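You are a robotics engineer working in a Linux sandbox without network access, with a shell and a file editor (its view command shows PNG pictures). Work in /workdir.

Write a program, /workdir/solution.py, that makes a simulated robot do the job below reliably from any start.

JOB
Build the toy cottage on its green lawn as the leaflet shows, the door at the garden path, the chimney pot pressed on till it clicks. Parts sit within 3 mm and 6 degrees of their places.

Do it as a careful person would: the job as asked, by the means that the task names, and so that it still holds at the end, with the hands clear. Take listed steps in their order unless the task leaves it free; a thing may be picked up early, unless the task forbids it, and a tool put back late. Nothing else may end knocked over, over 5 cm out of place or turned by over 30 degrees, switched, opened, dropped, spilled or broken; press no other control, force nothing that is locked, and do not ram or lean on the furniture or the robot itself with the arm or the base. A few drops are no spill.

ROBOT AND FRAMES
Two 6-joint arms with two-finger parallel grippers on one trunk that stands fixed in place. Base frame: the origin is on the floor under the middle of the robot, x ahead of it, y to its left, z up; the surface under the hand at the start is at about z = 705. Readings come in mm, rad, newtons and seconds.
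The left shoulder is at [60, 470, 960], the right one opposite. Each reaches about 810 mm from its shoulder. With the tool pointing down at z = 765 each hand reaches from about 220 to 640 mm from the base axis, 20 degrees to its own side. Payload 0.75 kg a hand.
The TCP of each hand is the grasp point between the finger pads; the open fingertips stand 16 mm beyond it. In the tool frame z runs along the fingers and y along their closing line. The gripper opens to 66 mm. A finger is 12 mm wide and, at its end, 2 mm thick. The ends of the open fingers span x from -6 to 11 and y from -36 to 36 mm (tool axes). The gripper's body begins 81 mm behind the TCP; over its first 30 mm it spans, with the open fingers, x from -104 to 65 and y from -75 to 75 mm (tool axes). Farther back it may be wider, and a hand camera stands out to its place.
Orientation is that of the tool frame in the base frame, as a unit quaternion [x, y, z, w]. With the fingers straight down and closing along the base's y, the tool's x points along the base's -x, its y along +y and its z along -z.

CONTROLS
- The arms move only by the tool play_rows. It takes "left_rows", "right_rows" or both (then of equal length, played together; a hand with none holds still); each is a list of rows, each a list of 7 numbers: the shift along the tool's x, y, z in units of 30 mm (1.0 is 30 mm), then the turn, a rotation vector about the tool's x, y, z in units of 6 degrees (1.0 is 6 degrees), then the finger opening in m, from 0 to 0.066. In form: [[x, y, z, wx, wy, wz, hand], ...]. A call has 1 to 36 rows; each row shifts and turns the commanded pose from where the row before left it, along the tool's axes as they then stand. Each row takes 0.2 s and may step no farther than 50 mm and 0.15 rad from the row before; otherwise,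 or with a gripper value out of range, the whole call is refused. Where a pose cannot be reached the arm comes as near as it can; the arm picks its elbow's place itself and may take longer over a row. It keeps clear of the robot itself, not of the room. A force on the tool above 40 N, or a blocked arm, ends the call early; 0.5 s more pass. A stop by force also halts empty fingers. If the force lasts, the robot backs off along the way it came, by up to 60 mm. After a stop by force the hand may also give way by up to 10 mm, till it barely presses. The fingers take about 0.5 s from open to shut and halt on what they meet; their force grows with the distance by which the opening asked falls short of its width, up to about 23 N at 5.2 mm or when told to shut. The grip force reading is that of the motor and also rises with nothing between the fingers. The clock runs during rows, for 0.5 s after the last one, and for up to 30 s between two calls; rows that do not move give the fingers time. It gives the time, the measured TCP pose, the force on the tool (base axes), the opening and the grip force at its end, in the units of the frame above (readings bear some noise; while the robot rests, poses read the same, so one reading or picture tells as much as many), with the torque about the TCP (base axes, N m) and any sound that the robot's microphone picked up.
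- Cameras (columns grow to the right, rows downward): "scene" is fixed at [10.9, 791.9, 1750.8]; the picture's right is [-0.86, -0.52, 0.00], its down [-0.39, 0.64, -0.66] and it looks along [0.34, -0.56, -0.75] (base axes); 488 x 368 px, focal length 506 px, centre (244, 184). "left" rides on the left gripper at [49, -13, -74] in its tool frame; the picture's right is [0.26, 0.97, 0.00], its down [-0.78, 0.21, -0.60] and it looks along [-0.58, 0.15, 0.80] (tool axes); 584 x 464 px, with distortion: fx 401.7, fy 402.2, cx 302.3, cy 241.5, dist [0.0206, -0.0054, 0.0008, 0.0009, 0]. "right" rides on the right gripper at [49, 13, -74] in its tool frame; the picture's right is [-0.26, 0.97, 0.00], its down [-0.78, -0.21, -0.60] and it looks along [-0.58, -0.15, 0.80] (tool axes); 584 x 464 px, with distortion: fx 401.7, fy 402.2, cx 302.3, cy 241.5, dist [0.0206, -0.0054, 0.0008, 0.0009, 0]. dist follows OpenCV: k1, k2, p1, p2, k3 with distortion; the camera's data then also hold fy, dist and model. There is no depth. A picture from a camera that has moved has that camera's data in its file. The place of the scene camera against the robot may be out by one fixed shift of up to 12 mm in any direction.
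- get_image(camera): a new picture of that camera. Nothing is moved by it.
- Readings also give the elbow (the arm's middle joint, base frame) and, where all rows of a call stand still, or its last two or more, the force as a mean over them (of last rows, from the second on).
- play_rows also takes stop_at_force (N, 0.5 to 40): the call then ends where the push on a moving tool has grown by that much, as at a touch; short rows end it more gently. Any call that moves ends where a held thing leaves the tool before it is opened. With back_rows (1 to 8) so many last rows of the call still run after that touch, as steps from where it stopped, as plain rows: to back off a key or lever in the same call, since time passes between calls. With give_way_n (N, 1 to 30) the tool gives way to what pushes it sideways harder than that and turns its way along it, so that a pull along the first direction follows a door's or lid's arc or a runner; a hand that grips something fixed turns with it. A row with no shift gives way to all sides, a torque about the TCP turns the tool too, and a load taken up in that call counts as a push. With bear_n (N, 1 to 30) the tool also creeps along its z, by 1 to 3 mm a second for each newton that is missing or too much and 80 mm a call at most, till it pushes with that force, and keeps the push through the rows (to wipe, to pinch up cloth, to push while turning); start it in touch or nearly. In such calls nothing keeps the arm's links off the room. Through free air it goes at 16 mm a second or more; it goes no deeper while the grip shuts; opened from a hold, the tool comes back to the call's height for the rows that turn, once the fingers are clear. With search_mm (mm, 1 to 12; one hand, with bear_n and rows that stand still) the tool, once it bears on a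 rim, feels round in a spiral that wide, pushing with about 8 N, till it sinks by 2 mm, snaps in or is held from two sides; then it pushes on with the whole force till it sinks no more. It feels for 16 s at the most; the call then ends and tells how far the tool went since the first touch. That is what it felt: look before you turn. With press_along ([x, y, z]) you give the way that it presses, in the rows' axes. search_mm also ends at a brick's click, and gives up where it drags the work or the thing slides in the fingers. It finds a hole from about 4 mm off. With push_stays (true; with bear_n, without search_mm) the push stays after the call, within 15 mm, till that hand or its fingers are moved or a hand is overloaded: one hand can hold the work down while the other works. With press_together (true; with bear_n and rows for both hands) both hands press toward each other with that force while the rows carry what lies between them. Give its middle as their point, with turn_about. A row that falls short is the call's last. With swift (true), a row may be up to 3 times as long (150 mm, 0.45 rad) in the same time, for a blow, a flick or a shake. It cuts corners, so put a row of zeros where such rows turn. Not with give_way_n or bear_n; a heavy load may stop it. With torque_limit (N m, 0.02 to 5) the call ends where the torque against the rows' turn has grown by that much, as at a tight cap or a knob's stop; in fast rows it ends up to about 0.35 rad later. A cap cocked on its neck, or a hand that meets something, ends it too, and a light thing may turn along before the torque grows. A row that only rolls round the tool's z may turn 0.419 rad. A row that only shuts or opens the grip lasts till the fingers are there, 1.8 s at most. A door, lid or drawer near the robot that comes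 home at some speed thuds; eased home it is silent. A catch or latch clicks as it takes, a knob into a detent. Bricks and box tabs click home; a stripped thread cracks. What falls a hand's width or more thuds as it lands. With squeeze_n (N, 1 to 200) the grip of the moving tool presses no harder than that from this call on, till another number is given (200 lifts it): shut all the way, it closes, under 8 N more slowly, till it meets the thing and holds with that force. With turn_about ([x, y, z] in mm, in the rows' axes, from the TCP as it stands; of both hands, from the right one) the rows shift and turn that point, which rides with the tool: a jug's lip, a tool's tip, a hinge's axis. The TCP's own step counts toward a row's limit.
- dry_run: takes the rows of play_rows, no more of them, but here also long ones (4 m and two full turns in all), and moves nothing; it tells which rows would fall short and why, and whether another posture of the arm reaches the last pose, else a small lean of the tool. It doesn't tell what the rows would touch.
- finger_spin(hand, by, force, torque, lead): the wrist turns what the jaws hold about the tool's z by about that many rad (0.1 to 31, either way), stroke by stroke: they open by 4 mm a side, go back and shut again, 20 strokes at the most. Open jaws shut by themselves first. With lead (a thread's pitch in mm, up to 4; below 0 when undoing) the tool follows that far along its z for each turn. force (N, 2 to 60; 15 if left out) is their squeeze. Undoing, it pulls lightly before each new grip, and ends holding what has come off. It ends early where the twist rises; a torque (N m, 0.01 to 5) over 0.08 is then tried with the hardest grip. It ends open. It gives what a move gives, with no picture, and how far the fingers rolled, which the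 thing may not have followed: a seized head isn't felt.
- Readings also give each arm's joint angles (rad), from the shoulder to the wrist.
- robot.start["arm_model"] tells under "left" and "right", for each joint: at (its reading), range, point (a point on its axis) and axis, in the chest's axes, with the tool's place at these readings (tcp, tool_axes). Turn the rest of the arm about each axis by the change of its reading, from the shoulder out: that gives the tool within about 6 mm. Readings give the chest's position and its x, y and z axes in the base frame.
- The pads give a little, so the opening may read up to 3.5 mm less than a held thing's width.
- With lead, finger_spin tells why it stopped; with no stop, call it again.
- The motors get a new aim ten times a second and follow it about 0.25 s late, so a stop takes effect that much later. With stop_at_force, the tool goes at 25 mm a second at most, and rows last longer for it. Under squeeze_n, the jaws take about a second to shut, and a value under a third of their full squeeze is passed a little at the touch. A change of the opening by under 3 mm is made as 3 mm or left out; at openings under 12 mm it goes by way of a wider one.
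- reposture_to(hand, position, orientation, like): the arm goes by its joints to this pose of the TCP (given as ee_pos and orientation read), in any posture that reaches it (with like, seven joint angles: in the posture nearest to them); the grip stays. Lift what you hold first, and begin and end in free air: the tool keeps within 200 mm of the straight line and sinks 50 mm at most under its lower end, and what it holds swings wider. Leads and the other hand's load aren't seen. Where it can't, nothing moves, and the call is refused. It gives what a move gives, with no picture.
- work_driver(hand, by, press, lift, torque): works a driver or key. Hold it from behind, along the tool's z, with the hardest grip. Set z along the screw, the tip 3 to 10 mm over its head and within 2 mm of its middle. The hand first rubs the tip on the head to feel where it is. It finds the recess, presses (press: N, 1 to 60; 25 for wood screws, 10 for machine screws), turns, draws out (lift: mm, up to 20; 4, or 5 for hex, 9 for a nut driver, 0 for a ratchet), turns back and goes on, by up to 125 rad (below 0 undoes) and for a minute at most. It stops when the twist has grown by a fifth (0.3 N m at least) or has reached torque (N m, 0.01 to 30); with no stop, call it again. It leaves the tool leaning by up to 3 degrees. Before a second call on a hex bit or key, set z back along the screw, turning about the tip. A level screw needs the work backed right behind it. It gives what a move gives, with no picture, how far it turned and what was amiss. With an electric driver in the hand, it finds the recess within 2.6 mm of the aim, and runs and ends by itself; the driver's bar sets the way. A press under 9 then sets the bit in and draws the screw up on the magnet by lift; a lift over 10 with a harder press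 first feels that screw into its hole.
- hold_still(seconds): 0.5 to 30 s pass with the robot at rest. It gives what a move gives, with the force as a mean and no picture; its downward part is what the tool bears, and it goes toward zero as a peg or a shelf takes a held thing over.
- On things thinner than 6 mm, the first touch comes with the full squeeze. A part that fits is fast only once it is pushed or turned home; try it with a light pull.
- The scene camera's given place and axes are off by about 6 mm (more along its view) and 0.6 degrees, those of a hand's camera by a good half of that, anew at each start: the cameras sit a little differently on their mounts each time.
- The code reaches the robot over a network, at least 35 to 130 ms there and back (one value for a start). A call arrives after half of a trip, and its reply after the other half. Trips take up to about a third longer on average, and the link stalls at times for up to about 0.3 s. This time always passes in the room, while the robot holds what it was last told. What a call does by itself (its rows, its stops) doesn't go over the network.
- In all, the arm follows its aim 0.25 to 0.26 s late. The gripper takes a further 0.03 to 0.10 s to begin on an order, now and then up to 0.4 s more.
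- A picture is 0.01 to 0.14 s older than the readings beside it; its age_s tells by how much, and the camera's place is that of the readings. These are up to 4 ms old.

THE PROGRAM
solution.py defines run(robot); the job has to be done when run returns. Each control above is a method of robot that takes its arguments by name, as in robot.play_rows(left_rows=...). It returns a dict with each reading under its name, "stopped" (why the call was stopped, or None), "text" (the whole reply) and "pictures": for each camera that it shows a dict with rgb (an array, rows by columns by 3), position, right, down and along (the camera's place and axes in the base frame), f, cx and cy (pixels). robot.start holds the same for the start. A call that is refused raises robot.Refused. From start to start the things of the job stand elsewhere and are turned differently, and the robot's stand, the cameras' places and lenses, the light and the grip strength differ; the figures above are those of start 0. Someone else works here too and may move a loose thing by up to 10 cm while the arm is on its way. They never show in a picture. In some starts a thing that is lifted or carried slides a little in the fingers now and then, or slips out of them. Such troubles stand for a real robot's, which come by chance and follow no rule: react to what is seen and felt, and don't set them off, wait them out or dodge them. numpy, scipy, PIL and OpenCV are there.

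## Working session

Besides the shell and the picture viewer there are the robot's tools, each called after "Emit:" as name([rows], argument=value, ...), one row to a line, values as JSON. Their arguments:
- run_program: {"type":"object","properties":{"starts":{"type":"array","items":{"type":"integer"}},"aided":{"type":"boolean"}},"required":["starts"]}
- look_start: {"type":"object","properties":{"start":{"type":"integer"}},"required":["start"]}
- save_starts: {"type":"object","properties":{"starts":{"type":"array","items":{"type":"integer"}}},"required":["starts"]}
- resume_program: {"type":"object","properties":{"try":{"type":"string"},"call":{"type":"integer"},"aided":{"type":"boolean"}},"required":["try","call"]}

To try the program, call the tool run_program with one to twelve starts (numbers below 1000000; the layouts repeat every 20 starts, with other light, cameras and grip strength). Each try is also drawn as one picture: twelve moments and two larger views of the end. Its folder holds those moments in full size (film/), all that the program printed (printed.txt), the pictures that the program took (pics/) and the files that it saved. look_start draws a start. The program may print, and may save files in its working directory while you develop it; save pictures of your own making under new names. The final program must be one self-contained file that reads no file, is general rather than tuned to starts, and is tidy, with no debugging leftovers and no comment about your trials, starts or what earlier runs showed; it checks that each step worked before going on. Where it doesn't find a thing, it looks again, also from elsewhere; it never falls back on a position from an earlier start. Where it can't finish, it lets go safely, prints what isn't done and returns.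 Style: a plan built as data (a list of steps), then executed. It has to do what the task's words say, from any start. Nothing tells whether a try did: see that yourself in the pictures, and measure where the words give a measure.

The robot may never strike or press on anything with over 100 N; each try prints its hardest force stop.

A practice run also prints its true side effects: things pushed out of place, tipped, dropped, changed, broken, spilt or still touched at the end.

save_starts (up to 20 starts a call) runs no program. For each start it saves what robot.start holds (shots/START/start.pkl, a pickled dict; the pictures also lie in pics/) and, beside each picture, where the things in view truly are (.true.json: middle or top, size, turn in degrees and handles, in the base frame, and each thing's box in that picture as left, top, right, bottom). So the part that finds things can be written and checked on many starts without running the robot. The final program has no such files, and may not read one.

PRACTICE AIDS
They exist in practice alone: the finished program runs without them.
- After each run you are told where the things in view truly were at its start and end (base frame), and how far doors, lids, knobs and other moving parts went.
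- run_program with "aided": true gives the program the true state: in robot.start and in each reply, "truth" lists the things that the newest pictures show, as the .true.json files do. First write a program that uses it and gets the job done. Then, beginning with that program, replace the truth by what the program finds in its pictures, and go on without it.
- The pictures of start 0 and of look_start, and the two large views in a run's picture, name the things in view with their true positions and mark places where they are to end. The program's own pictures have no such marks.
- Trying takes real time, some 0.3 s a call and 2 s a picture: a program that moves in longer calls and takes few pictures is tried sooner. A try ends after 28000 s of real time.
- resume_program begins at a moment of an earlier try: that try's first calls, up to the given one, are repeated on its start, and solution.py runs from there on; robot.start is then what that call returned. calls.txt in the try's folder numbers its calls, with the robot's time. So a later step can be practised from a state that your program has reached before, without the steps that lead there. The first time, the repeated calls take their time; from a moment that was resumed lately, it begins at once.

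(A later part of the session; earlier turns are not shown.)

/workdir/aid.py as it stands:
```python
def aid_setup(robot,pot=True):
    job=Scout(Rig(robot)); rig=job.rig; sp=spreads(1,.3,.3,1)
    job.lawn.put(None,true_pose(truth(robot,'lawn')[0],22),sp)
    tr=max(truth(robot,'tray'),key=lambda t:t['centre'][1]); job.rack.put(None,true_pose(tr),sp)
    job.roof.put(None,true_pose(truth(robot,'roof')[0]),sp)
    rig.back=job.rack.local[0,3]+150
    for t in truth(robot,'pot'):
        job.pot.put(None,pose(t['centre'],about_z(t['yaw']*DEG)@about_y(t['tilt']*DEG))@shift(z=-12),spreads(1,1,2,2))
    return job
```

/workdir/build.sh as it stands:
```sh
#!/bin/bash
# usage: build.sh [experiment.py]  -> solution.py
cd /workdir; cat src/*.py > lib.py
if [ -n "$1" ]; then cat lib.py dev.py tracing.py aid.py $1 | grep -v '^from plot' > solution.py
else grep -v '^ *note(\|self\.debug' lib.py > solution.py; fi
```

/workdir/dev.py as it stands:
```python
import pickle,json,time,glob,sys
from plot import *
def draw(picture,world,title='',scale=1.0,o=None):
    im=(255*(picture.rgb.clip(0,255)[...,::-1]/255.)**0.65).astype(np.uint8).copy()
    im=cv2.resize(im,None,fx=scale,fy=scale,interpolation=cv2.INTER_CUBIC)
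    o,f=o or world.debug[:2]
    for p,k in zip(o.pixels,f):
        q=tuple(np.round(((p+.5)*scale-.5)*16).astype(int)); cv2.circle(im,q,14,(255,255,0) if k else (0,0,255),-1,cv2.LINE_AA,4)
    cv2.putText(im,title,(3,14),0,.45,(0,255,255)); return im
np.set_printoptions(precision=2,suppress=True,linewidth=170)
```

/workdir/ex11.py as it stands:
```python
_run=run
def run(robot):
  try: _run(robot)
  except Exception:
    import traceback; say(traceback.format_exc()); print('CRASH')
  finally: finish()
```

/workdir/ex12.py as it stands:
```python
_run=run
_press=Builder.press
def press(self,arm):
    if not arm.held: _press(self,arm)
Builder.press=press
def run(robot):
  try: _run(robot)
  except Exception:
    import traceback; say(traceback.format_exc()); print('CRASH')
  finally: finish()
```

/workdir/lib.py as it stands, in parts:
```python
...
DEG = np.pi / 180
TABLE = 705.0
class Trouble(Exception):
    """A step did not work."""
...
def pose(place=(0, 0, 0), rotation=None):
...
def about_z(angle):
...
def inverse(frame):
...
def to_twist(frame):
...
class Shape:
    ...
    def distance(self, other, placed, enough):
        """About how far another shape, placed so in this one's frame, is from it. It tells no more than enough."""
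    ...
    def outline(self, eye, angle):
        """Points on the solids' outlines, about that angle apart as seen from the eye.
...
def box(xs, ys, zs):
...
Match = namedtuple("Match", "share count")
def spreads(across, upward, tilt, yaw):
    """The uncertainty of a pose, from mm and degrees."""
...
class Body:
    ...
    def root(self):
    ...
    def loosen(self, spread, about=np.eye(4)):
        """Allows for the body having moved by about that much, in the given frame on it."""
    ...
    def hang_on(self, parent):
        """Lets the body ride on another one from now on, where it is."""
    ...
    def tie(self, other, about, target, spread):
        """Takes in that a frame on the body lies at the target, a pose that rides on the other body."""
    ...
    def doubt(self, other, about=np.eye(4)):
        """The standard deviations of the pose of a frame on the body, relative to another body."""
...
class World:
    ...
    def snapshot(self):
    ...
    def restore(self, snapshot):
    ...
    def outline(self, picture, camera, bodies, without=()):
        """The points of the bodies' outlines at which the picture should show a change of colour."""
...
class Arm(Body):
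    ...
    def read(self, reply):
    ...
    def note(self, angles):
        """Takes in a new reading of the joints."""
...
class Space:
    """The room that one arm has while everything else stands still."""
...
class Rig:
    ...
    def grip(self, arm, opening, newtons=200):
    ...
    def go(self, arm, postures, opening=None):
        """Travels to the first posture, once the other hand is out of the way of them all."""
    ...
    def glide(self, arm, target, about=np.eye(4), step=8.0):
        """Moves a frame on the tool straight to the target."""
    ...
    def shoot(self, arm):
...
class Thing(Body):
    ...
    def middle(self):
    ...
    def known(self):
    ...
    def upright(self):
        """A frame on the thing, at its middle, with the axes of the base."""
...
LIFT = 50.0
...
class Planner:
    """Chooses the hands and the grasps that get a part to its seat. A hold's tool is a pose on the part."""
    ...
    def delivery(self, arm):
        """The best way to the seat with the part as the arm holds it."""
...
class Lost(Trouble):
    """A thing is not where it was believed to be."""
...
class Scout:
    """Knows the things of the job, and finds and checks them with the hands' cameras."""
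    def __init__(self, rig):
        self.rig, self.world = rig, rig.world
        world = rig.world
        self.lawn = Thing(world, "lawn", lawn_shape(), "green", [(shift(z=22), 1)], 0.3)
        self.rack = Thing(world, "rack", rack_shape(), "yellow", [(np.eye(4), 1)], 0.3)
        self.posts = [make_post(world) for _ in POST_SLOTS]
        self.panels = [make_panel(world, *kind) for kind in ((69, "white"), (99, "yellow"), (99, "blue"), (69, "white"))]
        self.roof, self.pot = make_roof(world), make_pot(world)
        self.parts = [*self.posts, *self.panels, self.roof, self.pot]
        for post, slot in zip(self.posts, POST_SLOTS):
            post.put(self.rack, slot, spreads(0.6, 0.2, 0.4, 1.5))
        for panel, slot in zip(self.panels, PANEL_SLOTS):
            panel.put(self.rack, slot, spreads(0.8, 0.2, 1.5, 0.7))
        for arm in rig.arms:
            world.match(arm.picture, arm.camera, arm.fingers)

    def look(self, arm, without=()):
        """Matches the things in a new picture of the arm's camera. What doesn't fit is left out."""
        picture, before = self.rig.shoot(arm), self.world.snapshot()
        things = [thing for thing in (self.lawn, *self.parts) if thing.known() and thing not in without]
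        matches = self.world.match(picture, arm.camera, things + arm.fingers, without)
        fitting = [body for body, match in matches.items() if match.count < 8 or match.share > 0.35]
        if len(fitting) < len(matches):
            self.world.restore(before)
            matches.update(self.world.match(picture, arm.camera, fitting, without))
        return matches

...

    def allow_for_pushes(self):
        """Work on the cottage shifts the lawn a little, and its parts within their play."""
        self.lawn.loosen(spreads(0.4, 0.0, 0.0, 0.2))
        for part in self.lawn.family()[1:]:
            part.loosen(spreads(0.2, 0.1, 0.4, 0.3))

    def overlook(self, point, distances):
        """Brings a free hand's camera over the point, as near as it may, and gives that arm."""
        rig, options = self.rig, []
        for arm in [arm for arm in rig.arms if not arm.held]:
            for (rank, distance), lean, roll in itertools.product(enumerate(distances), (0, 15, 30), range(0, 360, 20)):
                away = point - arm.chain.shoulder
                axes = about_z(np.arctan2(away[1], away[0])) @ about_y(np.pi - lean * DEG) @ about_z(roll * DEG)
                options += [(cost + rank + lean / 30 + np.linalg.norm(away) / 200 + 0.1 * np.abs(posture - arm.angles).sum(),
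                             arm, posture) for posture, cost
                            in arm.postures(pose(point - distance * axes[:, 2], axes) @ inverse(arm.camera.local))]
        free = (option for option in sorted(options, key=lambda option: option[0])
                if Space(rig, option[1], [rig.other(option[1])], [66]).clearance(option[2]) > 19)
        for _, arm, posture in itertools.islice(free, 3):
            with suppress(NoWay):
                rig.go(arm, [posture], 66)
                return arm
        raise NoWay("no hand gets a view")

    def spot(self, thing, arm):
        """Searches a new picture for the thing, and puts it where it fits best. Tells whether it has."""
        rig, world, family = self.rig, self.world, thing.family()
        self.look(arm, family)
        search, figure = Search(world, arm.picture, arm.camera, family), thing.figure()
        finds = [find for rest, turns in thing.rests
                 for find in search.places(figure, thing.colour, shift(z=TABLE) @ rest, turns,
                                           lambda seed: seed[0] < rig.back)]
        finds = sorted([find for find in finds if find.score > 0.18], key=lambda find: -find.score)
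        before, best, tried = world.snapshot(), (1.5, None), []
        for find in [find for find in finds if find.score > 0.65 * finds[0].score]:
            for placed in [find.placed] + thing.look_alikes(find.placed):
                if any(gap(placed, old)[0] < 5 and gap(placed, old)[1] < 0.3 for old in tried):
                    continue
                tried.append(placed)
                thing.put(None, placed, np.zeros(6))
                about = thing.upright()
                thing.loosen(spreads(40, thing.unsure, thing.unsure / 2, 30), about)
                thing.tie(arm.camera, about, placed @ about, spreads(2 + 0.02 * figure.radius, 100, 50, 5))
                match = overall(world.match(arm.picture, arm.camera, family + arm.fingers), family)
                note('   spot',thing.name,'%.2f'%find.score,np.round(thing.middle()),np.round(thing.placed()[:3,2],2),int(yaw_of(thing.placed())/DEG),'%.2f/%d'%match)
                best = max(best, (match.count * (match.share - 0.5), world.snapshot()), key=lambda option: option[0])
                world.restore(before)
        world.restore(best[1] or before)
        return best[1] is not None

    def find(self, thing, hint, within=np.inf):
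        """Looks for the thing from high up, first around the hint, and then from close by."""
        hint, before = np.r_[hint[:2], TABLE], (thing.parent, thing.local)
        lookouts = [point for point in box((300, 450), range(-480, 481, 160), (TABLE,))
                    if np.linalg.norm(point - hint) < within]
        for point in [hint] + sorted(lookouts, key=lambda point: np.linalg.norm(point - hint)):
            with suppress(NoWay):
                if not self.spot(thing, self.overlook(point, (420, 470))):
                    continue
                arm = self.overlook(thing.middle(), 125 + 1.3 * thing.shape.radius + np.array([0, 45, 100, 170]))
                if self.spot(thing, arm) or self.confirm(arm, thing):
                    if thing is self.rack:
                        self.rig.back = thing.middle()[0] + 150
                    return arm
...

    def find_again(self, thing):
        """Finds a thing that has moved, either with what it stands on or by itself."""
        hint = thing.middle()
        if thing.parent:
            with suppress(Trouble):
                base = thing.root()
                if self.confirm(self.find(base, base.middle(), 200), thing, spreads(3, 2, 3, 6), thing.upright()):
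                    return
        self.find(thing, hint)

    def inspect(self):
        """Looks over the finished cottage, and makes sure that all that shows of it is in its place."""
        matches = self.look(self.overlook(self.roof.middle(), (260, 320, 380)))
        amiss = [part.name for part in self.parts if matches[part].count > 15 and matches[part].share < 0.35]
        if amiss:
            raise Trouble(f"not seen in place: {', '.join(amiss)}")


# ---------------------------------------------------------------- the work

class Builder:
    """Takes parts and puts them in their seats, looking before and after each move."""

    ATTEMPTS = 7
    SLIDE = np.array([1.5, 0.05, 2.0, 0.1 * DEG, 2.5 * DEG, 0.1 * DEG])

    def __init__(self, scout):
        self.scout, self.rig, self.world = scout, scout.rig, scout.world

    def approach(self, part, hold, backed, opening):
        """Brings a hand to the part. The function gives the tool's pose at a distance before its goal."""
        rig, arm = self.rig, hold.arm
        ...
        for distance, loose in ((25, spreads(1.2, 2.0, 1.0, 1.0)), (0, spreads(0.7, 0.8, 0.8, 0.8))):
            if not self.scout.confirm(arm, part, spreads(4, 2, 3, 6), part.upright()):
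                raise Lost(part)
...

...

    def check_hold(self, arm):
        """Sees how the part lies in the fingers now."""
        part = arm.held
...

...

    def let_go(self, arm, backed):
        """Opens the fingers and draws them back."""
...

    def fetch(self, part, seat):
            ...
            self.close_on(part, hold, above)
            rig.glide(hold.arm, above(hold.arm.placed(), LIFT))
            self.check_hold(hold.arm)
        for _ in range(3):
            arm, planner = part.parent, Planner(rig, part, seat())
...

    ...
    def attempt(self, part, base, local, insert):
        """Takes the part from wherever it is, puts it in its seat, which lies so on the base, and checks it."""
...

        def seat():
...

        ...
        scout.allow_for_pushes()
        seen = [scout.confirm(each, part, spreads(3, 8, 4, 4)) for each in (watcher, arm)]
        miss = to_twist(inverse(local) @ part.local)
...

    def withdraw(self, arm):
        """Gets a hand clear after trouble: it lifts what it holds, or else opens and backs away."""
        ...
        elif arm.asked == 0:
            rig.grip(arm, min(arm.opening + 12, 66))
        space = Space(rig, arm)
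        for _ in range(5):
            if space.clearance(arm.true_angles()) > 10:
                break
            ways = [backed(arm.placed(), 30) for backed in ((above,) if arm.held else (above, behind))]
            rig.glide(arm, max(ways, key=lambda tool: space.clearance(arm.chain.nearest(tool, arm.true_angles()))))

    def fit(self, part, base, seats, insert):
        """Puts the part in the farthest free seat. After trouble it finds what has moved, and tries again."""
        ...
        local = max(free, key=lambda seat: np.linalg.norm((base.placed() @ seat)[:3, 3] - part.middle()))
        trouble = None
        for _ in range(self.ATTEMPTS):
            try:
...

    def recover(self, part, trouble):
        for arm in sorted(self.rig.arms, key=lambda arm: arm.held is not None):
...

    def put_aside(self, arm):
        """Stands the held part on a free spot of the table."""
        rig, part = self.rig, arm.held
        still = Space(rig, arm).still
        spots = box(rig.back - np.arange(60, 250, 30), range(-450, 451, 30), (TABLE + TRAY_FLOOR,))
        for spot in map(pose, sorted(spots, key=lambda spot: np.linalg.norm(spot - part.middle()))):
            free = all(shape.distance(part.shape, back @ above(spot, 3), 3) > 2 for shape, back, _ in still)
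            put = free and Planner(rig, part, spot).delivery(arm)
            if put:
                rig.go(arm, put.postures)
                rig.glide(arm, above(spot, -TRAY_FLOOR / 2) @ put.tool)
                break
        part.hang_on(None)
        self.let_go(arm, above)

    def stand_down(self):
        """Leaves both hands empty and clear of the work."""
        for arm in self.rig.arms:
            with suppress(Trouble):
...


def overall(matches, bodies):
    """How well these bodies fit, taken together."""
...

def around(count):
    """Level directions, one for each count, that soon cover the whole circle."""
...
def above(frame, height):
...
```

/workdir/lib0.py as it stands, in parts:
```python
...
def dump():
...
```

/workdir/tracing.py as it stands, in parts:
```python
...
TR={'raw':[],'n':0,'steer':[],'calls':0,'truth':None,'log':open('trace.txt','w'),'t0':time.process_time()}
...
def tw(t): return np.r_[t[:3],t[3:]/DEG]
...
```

```bash
cd /workdir && python3 - <<'E'
def sub(f,a,b,n=1):
    s=open(f).read(); assert s.count(a)>=1,(f,a); open(f,'w').write(s.replace(a,b) if n==0 else s.replace(a,b,n))
def between(f,a,b,new):
    s=open(f).read(); i=s.index(a); j=s.index(b,i); open(f,'w').write(s[:i]+new+s[j:])
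H='src/h_job.py'
between(H,'    def look(self','    def allow_for','''    def look(self, *arms, without=()):
        """Matches the things in a new picture of each arm's camera. What doesn't fit is left out."""
        things = [thing for thing in (self.lawn, *self.parts) if thing.known() and thing not in without]
        self.views = {}
        for arm in arms:
            picture, before = self.rig.shoot(arm), self.world.snapshot()
            self.views[arm] = matches = self.world.match(picture, arm.camera, things + arm.fingers, without)
            fitting = [body for body, match in matches.items() if match.count < 8 or match.share > 0.35]
            if len(fitting) < len(matches):
                self.world.restore(before)
                matches.update(self.world.match(picture, arm.camera, fitting, without))

    def confirm(self, thing, play=None, about=np.eye(4)):
        """Whether, by the last look, the thing may be at its place or else is seen within this play of it."""
        family = thing.family()
        match = overall(self.views.values(), family)
        if match.share < 0.65 and play is not None:
            before = self.world.snapshot()
            for arms in itertools.permutations(self.views):
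                thing.loosen(play, about)
                wider = overall([self.world.match(arm.picture, arm.camera, family) for arm in arms], family)
                if wider.share > 0.55 and np.prod(wider) > 1.3 * np.prod(match) + 4:
                    note('moved', thing.name, match, wider)
                    return True
                self.world.restore(before)
        return match.count < (8 if thing in self.parts else 25) or match.share > 0.35

''')
sub(H,'''        for arm in rig.arms:
            world.match(arm.picture, arm.camera, arm.fingers)
''','''        self.views = {arm: world.match(arm.picture, arm.camera, arm.fingers) for arm in rig.arms}
''')
sub(H,'self.look(arm, family)','self.look(arm, without=family)')
sub(H,'overall(world.match(arm.picture, arm.camera, family + arm.fingers), family)','overall([world.match(arm.picture, arm.camera, family + arm.fingers)], family)')
between(H,'                arm = self.overlook(thing.middle(), 125','    def find_again','''                arm = self.close_up(thing)
                if not self.spot(thing, arm):
                    self.look(arm)
                    if not self.confirm(thing):
                        raise Lost(thing)
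                if thing is self.rack:
                    self.rig.back = thing.middle()[0] + 150
                return
            thing.put(*before, spreads(2, 1, 1, 2))
        raise Trouble(f"the {thing.name} is nowhere to be seen")

''')
sub(H,'''            with suppress(NoWay):
                if not self.spot(thing, self.overlook(point''','''            with suppress(Trouble):
                if not self.spot(thing, self.overlook(point''')
sub(H,'''    def spot(self, thing, arm):''','''    def close_up(self, thing):
        return self.overlook(thing.middle(), 125 + 1.3 * thing.shape.radius + np.array([0, 45, 100, 170]))

    def spot(self, thing, arm):''')
between(H,'    def find_again','# ---------------------------------------------------------------- the work','''    def find_again(self, thing):
        """Finds a thing that has moved, either with what it stands on or by itself."""
        hint = thing.middle()
        if thing.parent:
            with suppress(Trouble):
                self.find(thing.root(), thing.root().middle(), 200)
                self.look(*self.views)
                if self.confirm(thing, spreads(3, 2, 3, 6), thing.upright()):
                    return
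        self.find(thing, hint)

    def missing(self):
        """The parts of the cottage that neither the last look nor a closer one shows where they were put."""
        def doubtful(part):
            match = overall(self.views.values(), [part])
            return match.count > 20 and match.share < 0.15

        for part in list(filter(doubtful, self.lawn.family()[1:])):
            note('doubtful', part.name)
            self.look(self.close_up(part))
            if doubtful(part):
                yield part

    def inspect(self):
        """Looks over the finished cottage, and makes sure that all that shows of it is in its place."""
        self.look(self.overlook(self.roof.middle(), (260, 320, 380)))
        for part in self.missing():
            raise Lost(part)


''')
sub(H,'''            if not self.scout.confirm(arm, part, spreads(4, 2, 3, 6), part.upright()):''','''            self.scout.look(arm)
            if not self.scout.confirm(part, spreads(4, 2, 3, 6), part.upright()):''')
between(H,'    def check_hold','    def let_go','''    def check_hold(self, arm, *watchers):
        """Sees how the part lies in the fingers now."""
        part = arm.held
        if arm.opening < part.width / 2:
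            raise Lost(part)
        part.loosen(self.SLIDE, inverse(part.local))
        self.scout.look(arm, *watchers)
        self.scout.confirm(part, 5 * self.SLIDE, inverse(part.local))

    def watch(self, arm):
        """Looks at the held part and the cottage with both cameras."""
        self.check_hold(arm, self.rig.other(arm))
        if not self.scout.confirm(self.scout.lawn, spreads(3, 0.1, 0.05, 2)):
            raise Lost(self.scout.lawn)

''')
sub(H,'''            rig.glide(hold.arm, above(hold.arm.placed(), LIFT))
''','''            rig.glide(hold.arm, above(hold.arm.placed(), LIFT))
            self.back_off(hold.arm)
''')
between(H,'        seen = [scout.confirm(each','    def withdraw','''        scout.look(watcher, arm)
        if not self.seated(part, local):
            part.loosen(spreads(1, 2, 1.5, 1.5))
            scout.look(scout.close_up(part))
            if not self.seated(part, local):
                raise Lost(part)
        part.tie(base, np.eye(4), seat(), spreads(0.5, 0.2, 0.8, 1.5))

    def seated(self, part, local):
        """Whether the last look shows the part in its seat."""
        seen = self.scout.confirm(part, spreads(3, 8, 4, 4))
        miss = to_twist(inverse(local) @ part.local)
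        note('SEATED', part.name, seen, tw(miss), tw(part.doubt(part.parent)))
        return seen and np.linalg.norm(np.r_[miss[:2], max(miss[2], 0)]) < 2.4 and np.linalg.norm(miss[3:5]) < 4 * DEG

''')
sub(H,'''            rig.grip(arm, min(arm.opening + 12, 66))
        space = Space(rig, arm)
''','''            rig.grip(arm, min(arm.opening + 12, 66))
        self.back_off(arm)

    def back_off(self, arm):
        """Draws the hand straight up or back till it and its load are in free air."""
        rig, space = self.rig, Space(self.rig, arm)
''')
between(H,'        trouble = None\n        for _ in range(self.ATTEMPTS)','    def recover','''        self.orders[part], trouble = (base, seats, insert), None
        for _ in range(self.ATTEMPTS):
            try:
                if trouble:
                    self.recover(part, trouble)
                self.attempt(part, base, local, insert)
                break
            except Trouble as new:
                print(f"{part.name}: {new}")
                note('TROUBLE', new)
                trouble = new
        else:
            raise trouble
        for other in self.scout.missing():
            self.scout.find(other, other.middle())
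            self.fit(other, *self.orders[other])

''')
sub(H,'''        self.scout, self.rig, self.world = scout, scout.rig, scout.world
''','''        self.scout, self.rig, self.world = scout, scout.rig, scout.world
        self.orders = {}
''')
between(H,'def overall','def around','''def overall(views, bodies):
    """How well these bodies fit in these pictures, all taken together."""
    matches = [view[body] for view in views for body in bodies if body in view]
    count = sum(match.count for match in matches)
    return Match(sum(map(np.prod, matches)) / max(count, 1e-6), count)


''')
between(H,'    def put_aside','    def stand_down','''    def put_aside(self, arm):
        """Sets the held part down on a free spot of the table."""
        rig, part = self.rig, arm.held
        still = Space(rig, arm).still
        spots = box(rig.back - np.arange(60, 250, 30), range(-450, 451, 30), (TABLE + 3,))
        spots = sorted(spots, key=lambda spot: np.linalg.norm(spot - part.middle()))
        for spot, (rest, _), yaw in itertools.product(spots, part.rests, range(0, 360, 60)):
            placed = pose(spot, about_z(yaw * DEG)) @ rest
            free = all(shape.distance(part.shape, back @ above(placed, 3), 3) > 2 for shape, back, _ in still)
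            put = free and Planner(rig, part, placed).delivery(arm)
            if put:
                rig.go(arm, put.postures)
                rig.glide(arm, above(placed, -4) @ put.tool)
                break
        part.hang_on(None)
        self.let_go(arm, above)

''')
E
cat >> tracing.py <<'E'
_look=Scout.look
TR['col']=[]
def look(self,*arms,without=()):
    _look(self,*arms,without=without)
    for k,arm in enumerate(arms):
        bodies=list(self.views[arm]); o=self.world.outline(arm.picture,arm.camera,bodies,without)
        TR['col'].append(dict(call=TR['calls']-len(arms)+k+1,arm=arm.name,tint=arm.picture.tint,o={a:np.float32(b) if b.dtype==float else b for a,b in o._asdict().items() if a!='per_twist'},names=[b.name for b in bodies],held=[b.root() in self.rig.arms for b in bodies],m=[tuple(self.views[arm][b]) for b in bodies]))
Scout.look=look
_finish=finish
def finish(): pickle.dump(TR['col'],open('col.pkl','wb')); _finish()
E
./build.sh ex12.py; python3 -m pyflakes lib.py 2>&1 | grep -v "note\|tw" | head; for r in runs/027*; do echo "## $r"; awk '/set the pot on/,0' $r/trace.txt | grep '^feel\|^entered\|TROUBLE\|touch\|snap\|stopped stopped' | cut -c1-120; done
```

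```text
python3.13: No module named pyflakes
## runs/027_start33
TROUBLE the pot is caught
entered [-0.16 -0.02  3.76 -0.12  0.18 -0.12]
touch left [   3.03    5.24   40.82   79.18 -137.15   16.83]
  call 562 play_rows stopped None ['heard: snap']
bear -2.2 [-3.8  4.5 19.8] snap
## runs/027_start42
entered [-0.6   0.42  3.46  0.27  0.51 -0.08]
touch left [   2.01    2.01   41.75   64.59 -155.93    6.79]
  call 472 play_rows stopped None ['heard: snap']
bear -1.4 [-6.5  8.6  8.6] snap
## runs/027_start46
entered [ 0.63 -0.04  3.03 -0.26 -1.62  0.17]
touch left [ -2.01   2.01  41.75 161.3  -66.81  16.95]
  call 538 play_rows stopped None ['heard: snap']
bear -1.5 [ 4.8 -7.9 19.6] snap
## runs/027_start47
entered [-0.16 -0.14  3.46  0.16  0.5  -0.21]
touch left [ -4.06   1.09  42.   178.46 -23.49   0.  ]
  call 473 play_rows stopped None ['heard: snap']
bear -1.7 [ 7.3 -5.7 21.9] snap
## runs/027_start48
entered [-0.72 -0.35  2.71 -0.22  0.48  0.18]
touch left [   0.      2.84   41.75  120.95 -120.95   12.71]
  call 468 play_rows stopped None ['heard: snap']
bear -2.2 [ 3.8 -2.  27.8] snap
## runs/027_start53
TROUBLE the pot is caught
TROUBLE the pot is caught
TROUBLE the pot is caught
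TROUBLE the pot is caught
TROUBLE the pot is caught
TROUBLE the pot is caught
TROUBLE the pot is caught
```

```bash
cd /workdir && ./build.sh ex11.py && python3 -c "import ast;ast.parse(open('solution.py').read())"
```

```text
(no output)
```

Emit:
run_program(starts=[53,33,34,50,51,52,54,55,56,57])

```text
start 53: the program ran to its end; ended at 566 s after 539 calls; force stops 0; side effects: none; picture: runs/028_start53/film.png
truly, at the start (base frame, mm): cottage lawn middle [444.0, -18.0, 716.0], turned 2.0 degrees; grooved corner post middle [360.0, 148.0, 760.0], turned -91.0 degrees; grooved corner post middle [412.0, 147.0, 760.0], turned -91.0 degrees; grooved corner post middle [464.0, 146.0, 760.0], turned -91.0 degrees; grooved corner post middle [516.0, 145.0, 760.0], turned -91.0 degrees; cottage blue window panel middle [468.0, 286.0, 748.0], turned -91.0 degrees; cottage short side panel middle [360.0, 288.0, 748.0], turned -91.0 degrees; cottage short side panel middle [522.0, 285.0, 748.0], turned -91.0 degrees; cottage yellow door panel middle [414.0, 287.0, 748.0], turned -91.0 degrees; cottage roof middle [384.0, -239.0, 752.0], turned 104.0 degrees; wooden play tray middle [440.0, 242.0, 716.0], turned -91.0 degrees; wooden play tray middle [424.0, -279.0, 712.0], turned -91.0 degrees; leaflet middle [722.0, 146.0, 838.0], turned -98.0 degrees; blue stacking ring middle [635.0, -220.0, 714.0], turned -90.0 degrees; left birch drawer middle [431.0, -6.0, 591.0], slid to 0.0 (shut 0.0, open 304.0); red cube block middle [680.0, -290.0, 721.0], turned -90.0 degrees
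truly, at the end (base frame, mm): cottage lawn middle [444.0, -18.0, 716.0], turned 2.0 degrees; grooved corner post middle [390.0, -59.0, 761.0], turned 2.0 degrees; grooved corner post middle [388.0, 21.0, 761.0], turned -88.0 degrees; grooved corner post middle [498.0, 24.0, 761.0], turned -88.0 degrees; cottage blue window panel middle [443.0, 22.0, 764.0], turned -178.0 degrees; cottage roof middle [443.0, -17.0, 843.0], turned -178.0 degrees; chimney pot middle [443.0, -17.0, 888.0], turned -139.0 degrees; wooden play tray middle [424.0, -279.0, 712.0], turned -91.0 degrees; wooden play tray middle [440.0, 242.0, 716.0], turned -91.0 degrees; middle birch drawer middle [431.0, -428.0, 591.0], slid to 0.0 (shut 0.0, open 304.0); green hexagon block middle [658.0, -449.0, 724.0], turned -39.0 degrees; blue cylinder block middle [658.0, -343.0, 724.0], turned -73.0 degrees; yellow triangle block middle [685.0, -393.0, 724.0], turned -56.0 degrees; top grey drawer middle [424.0, 436.0, 567.0], slid to 0.0 (shut 0.0, open 296.0)
truly, parts that move: left birch drawer slides from 0 (shut) to 304 (open) mm: 0 at the start, 0 to 0 on the way, 0 at the end; middle birch drawer slides from 0 (shut) to 304 (open) mm: 0 at the start, 0 to 0 on the way, 0 at the end; top grey drawer slides from 0 (shut) to 296 (open) mm: 0 at the start, 0 to 0 on the way, 0 at the end
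roof: the roof is caught
roof: the roof is caught
The cottage is built.

start 33: the program ran to its end; ended at 552 s after 494 calls; force stops 0; side effects: none; picture: runs/028_start33/film.png
truly, at the start (base frame, mm): cottage lawn middle [444.0, -18.0, 716.0], turned 2.0 degrees; grooved corner post middle [360.0, 148.0, 760.0], turned -91.0 degrees; grooved corner post middle [412.0, 147.0, 760.0], turned -91.0 degrees; grooved corner post middle [464.0, 146.0, 760.0], turned -91.0 degrees; grooved corner post middle [516.0, 145.0, 760.0], turned -91.0 degrees; cottage blue window panel middle [468.0, 286.0, 748.0], turned -91.0 degrees; cottage short side panel middle [360.0, 288.0, 748.0], turned -91.0 degrees; cottage short side panel middle [522.0, 285.0, 748.0], turned -91.0 degrees; cottage yellow door panel middle [414.0, 287.0, 748.0], turned -91.0 degrees; cottage roof middle [384.0, -239.0, 752.0], turned 104.0 degrees; chimney pot middle [378.0, -483.0, 714.0], turned 116.0 degrees; wooden play tray middle [440.0, 242.0, 716.0], turned -91.0 degrees; wooden play tray middle [424.0, -279.0, 712.0], turned -91.0 degrees; blue stacking ring middle [635.0, -220.0, 714.0], turned -90.0 degrees; left birch drawer middle [431.0, -6.0, 591.0], slid to 0.0 (shut 0.0, open 304.0); leaflet middle [722.0, 146.0, 838.0], turned -98.0 degrees
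truly, at the end (base frame, mm): cottage lawn middle [444.0, -18.0, 716.0], turned 2.0 degrees; grooved corner post middle [390.0, -60.0, 761.0], turned 2.0 degrees; grooved corner post middle [388.0, 19.0, 761.0], turned -88.0 degrees; cottage short side panel middle [389.0, -21.0, 764.0], turned -88.0 degrees; cottage roof middle [445.0, -20.0, 843.0], turned -178.0 degrees; chimney pot middle [445.0, -20.0, 888.0], turned -110.0 degrees; wooden play tray middle [424.0, -279.0, 712.0], turned -91.0 degrees; wooden play tray middle [440.0, 241.0, 716.0], turned -91.0 degrees; middle birch drawer middle [431.0, -428.0, 591.0], slid to 0.0 (shut 0.0, open 304.0); green hexagon block middle [658.0, -449.0, 724.0], turned -39.0 degrees; blue cylinder block middle [658.0, -343.0, 724.0], turned -73.0 degrees
truly, parts that move: left birch drawer slides from 0 (shut) to 304 (open) mm: 0 at the start, 0 to 0 on the way, 0 at the end; middle birch drawer slides from 0 (shut) to 304 (open) mm: 0 at the start, 0 to 0 on the way, 0 at the end; top grey drawer slides from 0 (shut) to 296 (open) mm: 0 at the start, 0 to 0 on the way, 0 at the end
The cottage is built.

start 34: the program ran to its end; ended at 578 s after 513 calls; force stops 0; side effects: none; picture: runs/028_start34/film.png
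truly, at the start (base frame, mm): cottage lawn middle [353.0, -23.0, 716.0], turned -79.0 degrees; grooved corner post middle [299.0, 211.0, 760.0], turned -95.0 degrees; grooved corner post middle [351.0, 206.0, 760.0], turned -95.0 degrees; grooved corner post middle [403.0, 201.0, 760.0], turned -95.0 degrees; grooved corner post middle [454.0, 196.0, 760.0], turned -95.0 degrees; cottage blue window panel middle [417.0, 340.0, 748.0], turned -95.0 degrees; cottage short side panel middle [309.0, 350.0, 748.0], turned -95.0 degrees; cottage short side panel middle [471.0, 335.0, 748.0], turned -95.0 degrees; cottage yellow door panel middle [363.0, 345.0, 748.0], turned -95.0 degrees; cottage roof middle [425.0, -302.0, 752.0], turned -2.0 degrees; chimney pot middle [315.0, -350.0, 720.0], turned 99.0 degrees; wooden play tray middle [386.0, 298.0, 716.0], turned -95.0 degrees; leaflet middle [655.0, 121.0, 838.0], turned -92.0 degrees; wooden play tray middle [401.0, -301.0, 712.0], turned -89.0 degrees
truly, at the end (base frame, mm): cottage lawn middle [353.0, -23.0, 716.0], turned -79.0 degrees; grooved corner post middle [403.0, -69.0, 760.0], turned 11.0 degrees; grooved corner post middle [324.0, -85.0, 761.0], turned 11.0 degrees; grooved corner post middle [303.0, 23.0, 760.0], turned -79.0 degrees; grooved corner post middle [382.0, 39.0, 760.0], turned -79.0 degrees; cottage blue window panel middle [392.0, -15.0, 764.0], turned -79.0 degrees; cottage short side panel middle [344.0, 31.0, 764.0], turned -169.0 degrees; cottage yellow door panel middle [314.0, -30.0, 764.0], turned -79.0 degrees; cottage roof middle [354.0, -23.0, 843.0], turned 101.0 degrees; chimney pot middle [354.0, -23.0, 888.0], turned 175.0 degrees; wooden play tray middle [401.0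, -301.0, 712.0], turned -89.0 degrees; wooden play tray middle [386.0, 298.0, 716.0], turned -95.0 degrees; green hexagon block middle [608.0, -449.0, 724.0], turned -39.0 degrees; blue cylinder block middle [608.0, -343.0, 724.0], turned -73.0 degrees; yellow triangle block middle [635.0, -393.0, 724.0], turned -56.0 degrees; red cube block middle [630.0, -290.0, 721.0], turned -90.0 degrees
white panel: the white panel is not where it was
The cottage is built.

start 50: the program ran to its end; ended at 530 s after 493 calls; force stops 0; side effects: none; picture: runs/028_start50/film.png
truly, at the start (base frame, mm): cottage lawn middle [439.0, 127.0, 716.0], turned -158.0 degrees; grooved corner post middle [362.0, 322.0, 760.0], turned -89.0 degrees; grooved corner post middle [414.0, 323.0, 760.0], turned -89.0 degrees; grooved corner post middle [466.0, 324.0, 760.0], turned -89.0 degrees; grooved corner post middle [518.0, 325.0, 760.0], turned -89.0 degrees; cottage blue window panel middle [464.0, 464.0, 748.0], turned -89.0 degrees; cottage short side panel middle [356.0, 462.0, 748.0], turned -89.0 degrees; cottage short side panel middle [518.0, 465.0, 748.0], turned -89.0 degrees; cottage yellow door panel middle [410.0, 463.0, 748.0], turned -89.0 degrees; cottage roof middle [452.0, -139.0, 752.0], turned 54.0 degrees; chimney pot middle [442.0, -289.0, 720.0], turned -90.0 degrees; wooden play tray middle [455.0, -166.0, 712.0], turned -90.0 degrees; wooden play tray middle [438.0, 419.0, 716.0], turned -89.0 degrees; blue stacking ring middle [635.0, -70.0, 714.0], turned -90.0 degrees; left birch drawer middle [431.0, 144.0, 591.0], slid to 0.0 (shut 0.0, open 304.0); red cube block middle [680.0, -140.0, 721.0], turned -90.0 degrees
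truly, at the end (base frame, mm): cottage lawn middle [439.0, 127.0, 716.0], turned -158.0 degrees; grooved corner post middle [403.0, 69.0, 761.0], turned -158.0 degrees; grooved corner post middle [373.0, 143.0, 761.0], turned -158.0 degrees; cottage short side panel middle [388.0, 107.0, 764.0], turned -68.0 degrees; cottage roof middle [439.0, 128.0, 843.0], turned 22.0 degrees; chimney pot middle [439.0, 128.0, 888.0], turned -107.0 degrees; wooden play tray middle [438.0, 419.0, 716.0], turned -89.0 degrees; glockenspiel mallet middle [562.0, -470.0, 713.0], turned -90.0 degrees; wooden play tray middle [455.0, -166.0, 712.0], turned -90.0 degrees; toy glockenspiel middle [650.0, -470.0, 718.0], turned -90.0 degrees; green hexagon block middle [658.0, -299.0, 724.0], turned -39.0 degrees; middle birch drawer middle [431.0, -278.0, 591.0], slid to 0.0 (shut 0.0, open 304.0)
truly, parts that move: left birch drawer slides from 0 (shut) to 304 (open) mm: 0 at the start, 0 to 0 on the way, 0 at the end; top grey drawer slides from 0 (shut) to 296 (open) mm: 0 at the start, 0 to 0 on the way, 0 at the end; middle birch drawer slides from 0 (shut) to 304 (open) mm: 0 at the start, 0 to 0 on the way, 0 at the end
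white panel: the white panel is stuck
The cottage is built.

start 51: the program ran to its end; ended at 546 s after 491 calls; force stops 0; side effects: none; picture: runs/028_start51/film.png
truly, at the start (base frame, mm): cottage lawn middle [314.0, -53.0, 716.0], turned -100.0 degrees; grooved corner post middle [260.0, 173.0, 760.0], turned -91.0 degrees; grooved corner post middle [312.0, 171.0, 760.0], turned -91.0 degrees; grooved corner post middle [364.0, 170.0, 760.0], turned -91.0 degrees; grooved corner post middle [416.0, 169.0, 760.0], turned -91.0 degrees; cottage blue window panel middle [368.0, 310.0, 748.0], turned -91.0 degrees; cottage short side panel middle [260.0, 313.0, 748.0], turned -91.0 degrees; cottage short side panel middle [422.0, 309.0, 748.0], turned -91.0 degrees; cottage yellow door panel middle [314.0, 311.0, 748.0], turned -91.0 degrees; cottage roof middle [281.0, -311.0, 752.0], turned -96.0 degrees; chimney pot middle [332.0, -442.0, 720.0], turned 17.0 degrees; wooden play tray middle [340.0, 266.0, 716.0], turned -91.0 degrees; blue stacking ring middle [535.0, -220.0, 714.0], turned -90.0 degrees; leaflet middle [657.0, 143.0, 838.0], turned -83.0 degrees; green stacking ring middle [615.0, -165.0, 714.0], turned -90.0 degrees; wooden play tray middle [322.0, -345.0, 712.0], turned -88.0 degrees
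truly, at the end (base frame, mm): cottage lawn middle [314.0, -53.0, 716.0], turned -100.0 degrees; grooved corner post middle [265.0, -100.0, 761.0], turned -10.0 degrees; grooved corner post middle [284.0, 8.0, 760.0], turned -100.0 degrees; grooved corner post middle [362.0, -5.0, 761.0], turned -100.0 degrees; cottage short side panel middle [323.0, 1.0, 764.0], turned 170.0 degrees; cottage yellow door panel middle [274.0, -45.0, 764.0], turned -100.0 degrees; cottage roof middle [314.0, -52.0, 843.0], turned -100.0 degrees; chimney pot middle [314.0, -52.0, 888.0], turned -35.0 degrees; wooden play tray middle [322.0, -345.0, 712.0], turned -88.0 degrees; wooden play tray middle [340.0, 266.0, 716.0], turned -92.0 degrees; green hexagon block middle [558.0, -449.0, 724.0], turned -39.0 degrees; blue cylinder block middle [558.0, -343.0, 724.0], turned -73.0 degrees; yellow triangle block middle [585.0, -393.0, 724.0], turned -56.0 degrees; red cube block middle [580.0, -290.0, 721.0], turned -90.0 degrees; blue stacking ring middle [535.0, -220.0, 714.0], turned -90.0 degrees; glockenspiel mallet middle [462.0, -620.0, 713.0], turned -90.0 degrees
The cottage is built.

start 52: the program ran to its end; ended at 572 s after 562 calls; force stops 0; side effects: none; picture: runs/028_start52/film.png
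truly, at the start (base frame, mm): cottage lawn middle [473.0, 45.0, 716.0], turned 77.0 degrees; grooved corner post middle [407.0, 285.0, 760.0], turned -90.0 degrees; grooved corner post middle [459.0, 285.0, 760.0], turned -90.0 degrees; grooved corner post middle [511.0, 285.0, 760.0], turned -90.0 degrees; grooved corner post middle [563.0, 285.0, 760.0], turned -90.0 degrees; cottage blue window panel middle [512.0, 425.0, 748.0], turned -90.0 degrees; cottage short side panel middle [404.0, 425.0, 748.0], turned -90.0 degrees; cottage short side panel middle [566.0, 425.0, 748.0], turned -90.0 degrees; cottage yellow door panel middle [458.0, 425.0, 748.0], turned -90.0 degrees; cottage roof middle [519.0, -216.0, 752.0], turned -100.0 degrees; chimney pot middle [388.0, -162.0, 720.0], turned -145.0 degrees; wooden play tray middle [485.0, 380.0, 716.0], turned -90.0 degrees; wooden play tray middle [485.0, -245.0, 712.0], turned -92.0 degrees; left birch drawer middle [481.0, 94.0, 591.0], slid to 0.0 (shut 0.0, open 304.0)
truly, at the end (base frame, mm): cottage lawn middle [473.0, 45.0, 716.0], turned 77.0 degrees; cottage roof middle [472.0, 46.0, 843.0], turned -103.0 degrees; chimney pot middle [472.0, 46.0, 888.0], turned -110.0 degrees; wooden play tray middle [486.0, 380.0, 716.0], turned -90.0 degrees; wooden play tray middle [485.0, -245.0, 712.0], turned -92.0 degrees; glockenspiel mallet middle [612.0, -520.0, 713.0], turned -90.0 degrees
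truly, parts that move: left birch drawer slides from 0 (shut) to 304 (open) mm: 0 at the start, 0 to 0 on the way, 0 at the end; middle birch drawer slides from 0 (shut) to 304 (open) mm: 0 at the start, 0 to 0 on the way, 0 at the end; top grey drawer slides from 0 (shut) to 296 (open) mm: 0 at the start, 0 to 0 on the way, 0 at the end
roof: the roof is caught
The cottage is built.

start 54: the program ran to its end; ended at 593 s after 492 calls; force stops 0; side effects: none; picture: runs/028_start54/film.png
truly, at the start (base frame, mm): cottage lawn middle [353.0, -23.0, 716.0], turned -79.0 degrees; grooved corner post middle [299.0, 211.0, 760.0], turned -95.0 degrees; grooved corner post middle [351.0, 206.0, 760.0], turned -95.0 degrees; grooved corner post middle [403.0, 201.0, 760.0], turned -95.0 degrees; grooved corner post middle [454.0, 196.0, 760.0], turned -95.0 degrees; cottage blue window panel middle [417.0, 340.0, 748.0], turned -95.0 degrees; cottage short side panel middle [309.0, 350.0, 748.0], turned -95.0 degrees; cottage short side panel middle [471.0, 335.0, 748.0], turned -95.0 degrees; cottage yellow door panel middle [363.0, 345.0, 748.0], turned -95.0 degrees; cottage roof middle [425.0, -302.0, 752.0], turned -2.0 degrees; chimney pot middle [315.0, -350.0, 720.0], turned 99.0 degrees; wooden play tray middle [386.0, 298.0, 716.0], turned -95.0 degrees; wooden play tray middle [401.0, -301.0, 712.0], turned -89.0 degrees; left birch drawer middle [381.0, -6.0, 591.0], slid to 0.0 (shut 0.0, open 304.0); blue stacking ring middle [585.0, -220.0, 714.0], turned -90.0 degrees; leaflet middle [655.0, 121.0, 838.0], turned -92.0 degrees
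truly, at the end (base frame, mm): cottage lawn middle [353.0, -23.0, 716.0], turned -79.0 degrees; grooved corner post middle [303.0, 24.0, 761.0], turned -79.0 degrees; grooved corner post middle [381.0, 40.0, 761.0], turned -79.0 degrees; cottage short side panel middle [342.0, 32.0, 764.0], turned -169.0 degrees; cottage roof middle [352.0, -22.0, 843.0], turned 101.0 degrees; chimney pot middle [352.0, -22.0, 888.0], turned -19.0 degrees; wooden play tray middle [401.0, -301.0, 712.0], turned -89.0 degrees; wooden play tray middle [386.0, 298.0, 716.0], turned -96.0 degrees; green hexagon block middle [608.0, -449.0, 724.0], turned -39.0 degrees; blue cylinder block middle [608.0, -343.0, 724.0], turned -73.0 degrees; yellow triangle block middle [635.0, -393.0, 724.0], turned -56.0 degrees; red cube block middle [630.0, -290.0, 721.0], turned -90.0 degrees; middle birch drawer middle [381.0, -428.0, 591.0], slid to 0.0 (shut 0.0, open 304.0); blue stacking ring middle [585.0, -220.0, 714.0], turned -90.0 degrees; glockenspiel mallet middle [512.0, -620.0, 713.0], turned -90.0 degrees; toy glockenspiel middle [600.0, -620.0, 718.0], turned -90.0 degrees
truly, parts that move: left birch drawer slides from 0 (shut) to 304 (open) mm: 0 at the start, 0 to 0 on the way, 0 at the end; middle birch drawer slides from 0 (shut) to 304 (open) mm: 0 at the start, 0 to 0 on the way, 0 at the end
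white panel: the white panel is not where it was
white panel: the white panel is not where it was
The cottage is built.

start 55: the program ran to its end; ended at 532 s after 503 calls; force stops 0; side effects: none; picture: runs/028_start55/film.png
truly, at the start (base frame, mm): cottage lawn middle [443.0, 81.0, 716.0], turned -89.0 degrees; grooved corner post middle [363.0, 262.0, 760.0], turned -91.0 degrees; grooved corner post middle [415.0, 261.0, 760.0], turned -91.0 degrees; grooved corner post middle [467.0, 260.0, 760.0], turned -91.0 degrees; grooved corner post middle [519.0, 259.0, 760.0], turned -91.0 degrees; cottage blue window panel middle [471.0, 400.0, 748.0], turned -91.0 degrees; cottage short side panel middle [363.0, 402.0, 748.0], turned -91.0 degrees; cottage short side panel middle [525.0, 399.0, 748.0], turned -91.0 degrees; cottage yellow door panel middle [417.0, 401.0, 748.0], turned -91.0 degrees; cottage roof middle [470.0, -282.0, 752.0], turned 179.0 degrees; chimney pot middle [379.0, -387.0, 714.0], turned 142.0 degrees; wooden play tray middle [443.0, 355.0, 716.0], turned -91.0 degrees; wooden play tray middle [435.0, -200.0, 712.0], turned -90.0 degrees; left birch drawer middle [431.0, 94.0, 591.0], slid to 0.0 (shut 0.0, open 304.0); leaflet middle [729.0, 239.0, 838.0], turned -82.0 degrees; blue stacking ring middle [635.0, -120.0, 714.0], turned -90.0 degrees
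truly, at the end (base frame, mm): cottage lawn middle [443.0, 81.0, 716.0], turned -89.0 degrees; grooved corner post middle [404.0, 25.0, 761.0], turned -89.0 degrees; grooved corner post middle [401.0, 135.0, 761.0], turned -89.0 degrees; cottage yellow door panel middle [403.0, 81.0, 764.0], turned -89.0 degrees; cottage roof middle [442.0, 81.0, 843.0], turned -89.0 degrees; chimney pot middle [442.0, 81.0, 888.0], turned -107.0 degrees; wooden play tray middle [443.0, 355.0, 716.0], turned -91.0 degrees; wooden play tray middle [435.0, -200.0, 712.0], turned -90.0 degrees; glockenspiel mallet middle [562.0, -520.0, 713.0], turned -90.0 degrees; green hexagon block middle [658.0, -349.0, 724.0], turned -39.0 degrees; middle birch drawer middle [431.0, -328.0, 591.0], slid to 0.0 (shut 0.0, open 304.0); toy glockenspiel middle [650.0, -520.0, 718.0], turned -90.0 degrees
truly, parts that move: left birch drawer slides from 0 (shut) to 304 (open) mm: 0 at the start, 0 to 0 on the way, 0 at the end; top grey drawer slides from 0 (shut) to 296 (open) mm: 0 at the start, 0 to 0 on the way, 0 at the end; middle birch drawer slides from 0 (shut) to 304 (open) mm: 0 at the start, 0 to 0 on the way, 0 at the end
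roof: the roof is caught
The cottage is built.

start 56: the program ran to its end; ended at 482 s after 458 calls; force stops 0; side effects: none; picture: runs/028_start56/film.png
truly, at the start (base frame, mm): cottage lawn middle [422.0, 45.0, 716.0], turned -179.0 degrees; grooved corner post middle [290.0, 251.0, 760.0], turned -100.0 degrees; grooved corner post middle [341.0, 242.0, 760.0], turned -100.0 degrees; grooved corner post middle [392.0, 232.0, 760.0], turned -100.0 degrees; grooved corner post middle [443.0, 223.0, 760.0], turned -100.0 degrees; cottage blue window panel middle [418.0, 370.0, 748.0], turned -100.0 degrees; cottage short side panel middle [312.0, 389.0, 748.0], turned -100.0 degrees; cottage short side panel middle [471.0, 360.0, 748.0], turned -100.0 degrees; cottage yellow door panel middle [365.0, 380.0, 748.0], turned -100.0 degrees; cottage roof middle [362.0, -209.0, 752.0], turned -33.0 degrees; chimney pot middle [288.0, -446.0, 714.0], turned -168.0 degrees; wooden play tray middle [384.0, 330.0, 716.0], turned -100.0 degrees; wooden play tray middle [385.0, -250.0, 712.0], turned -90.0 degrees; blue stacking ring middle [585.0, -170.0, 714.0], turned -90.0 degrees; leaflet middle [701.0, 201.0, 838.0], turned -99.0 degrees; left birch drawer middle [381.0, 44.0, 591.0], slid to 0.0 (shut 0.0, open 304.0)
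truly, at the end (base frame, mm): cottage lawn middle [422.0, 45.0, 716.0], turned -179.0 degrees; grooved corner post middle [476.0, 86.0, 761.0], turned -89.0 degrees; grooved corner post middle [366.0, 84.0, 761.0], turned -89.0 degrees; cottage yellow door panel middle [421.0, 85.0, 764.0], turned -179.0 degrees; cottage roof middle [422.0, 45.0, 843.0], turned -179.0 degrees; chimney pot middle [422.0, 45.0, 888.0], turned -87.0 degrees; wooden play tray middle [382.0, 331.0, 716.0], turned -101.0 degrees; wooden play tray middle [385.0, -250.0, 712.0], turned -90.0 degrees; green hexagon block middle [608.0, -399.0, 724.0], turned -39.0 degrees; glockenspiel mallet middle [512.0, -570.0, 713.0], turned -90.0 degrees; blue cylinder block middle [608.0, -293.0, 724.0], turned -73.0 degrees; yellow triangle block middle [635.0, -343.0, 724.0], turned -56.0 degrees; middle birch drawer middle [381.0, -378.0, 591.0], slid to 0.0 (shut 0.0, open 304.0); toy glockenspiel middle [600.0, -570.0, 718.0], turned -90.0 degrees; red cube block middle [630.0, -240.0, 721.0], turned -90.0 degrees; blue stacking ring middle [585.0, -170.0, 714.0], turned -90.0 degrees
truly, parts that move: left birch drawer slides from 0 (shut) to 304 (open) mm: 0 at the start, 0 to 0 on the way, 0 at the end; middle birch drawer slides from 0 (shut) to 304 (open) mm: 0 at the start, 0 to 0 on the way, 0 at the end; shape sorter lid turns from 0 (shut) to 115 (open) degrees: -0 at the start, -0 to -0 on the way, -0 at the end
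The cottage is built.

start 57: the program ran to its end; ended at 504 s after 495 calls; force stops 0; side effects: none; picture: runs/028_start57/film.png
truly, at the start (base frame, mm): cottage lawn middle [498.0, 21.0, 716.0], turned 20.0 degrees; grooved corner post middle [409.0, 245.0, 760.0], turned -93.0 degrees; grooved corner post middle [461.0, 242.0, 760.0], turned -93.0 degrees; grooved corner post middle [513.0, 240.0, 760.0], turned -93.0 degrees; grooved corner post middle [565.0, 237.0, 760.0], turned -93.0 degrees; cottage blue window panel middle [521.0, 380.0, 748.0], turned -93.0 degrees; cottage short side panel middle [413.0, 385.0, 748.0], turned -93.0 degrees; cottage short side panel middle [575.0, 377.0, 748.0], turned -93.0 degrees; cottage yellow door panel middle [467.0, 382.0, 748.0], turned -93.0 degrees; cottage roof middle [522.0, -257.0, 752.0], turned -78.0 degrees; chimney pot middle [398.0, -301.0, 720.0], turned 60.0 degrees; wooden play tray middle [492.0, 336.0, 716.0], turned -93.0 degrees; wooden play tray middle [501.0, -281.0, 712.0], turned -92.0 degrees
truly, at the end (base frame, mm): cottage lawn middle [498.0, 21.0, 716.0], turned 20.0 degrees; cottage roof middle [499.0, 23.0, 843.0], turned 21.0 degrees; chimney pot middle [499.0, 23.0, 888.0], turned -108.0 degrees; wooden play tray middle [491.0, 336.0, 716.0], turned -93.0 degrees; wooden play tray middle [501.0, -281.0, 712.0], turned -92.0 degrees; middle birch drawer middle [481.0, -378.0, 591.0], slid to 0.0 (shut 0.0, open 304.0)
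truly, parts that move: middle birch drawer slides from 0 (shut) to 304 (open) mm: 0 at the start, 0 to 0 on the way, 0 at the end; top grey drawer slides from 0 (shut) to 296 (open) mm: 0 at the start, 0 to 0 on the way, 0 at the end; middle grey drawer slides from 0 (shut) to 296 (open) mm: 0 at the start, 0 to 0 on the way, 0 at the end; left birch drawer slides from 0 (shut) to 304 (open) mm: 0 at the start, 0 to 0 on the way, 0 at the end
The cottage is built.
```

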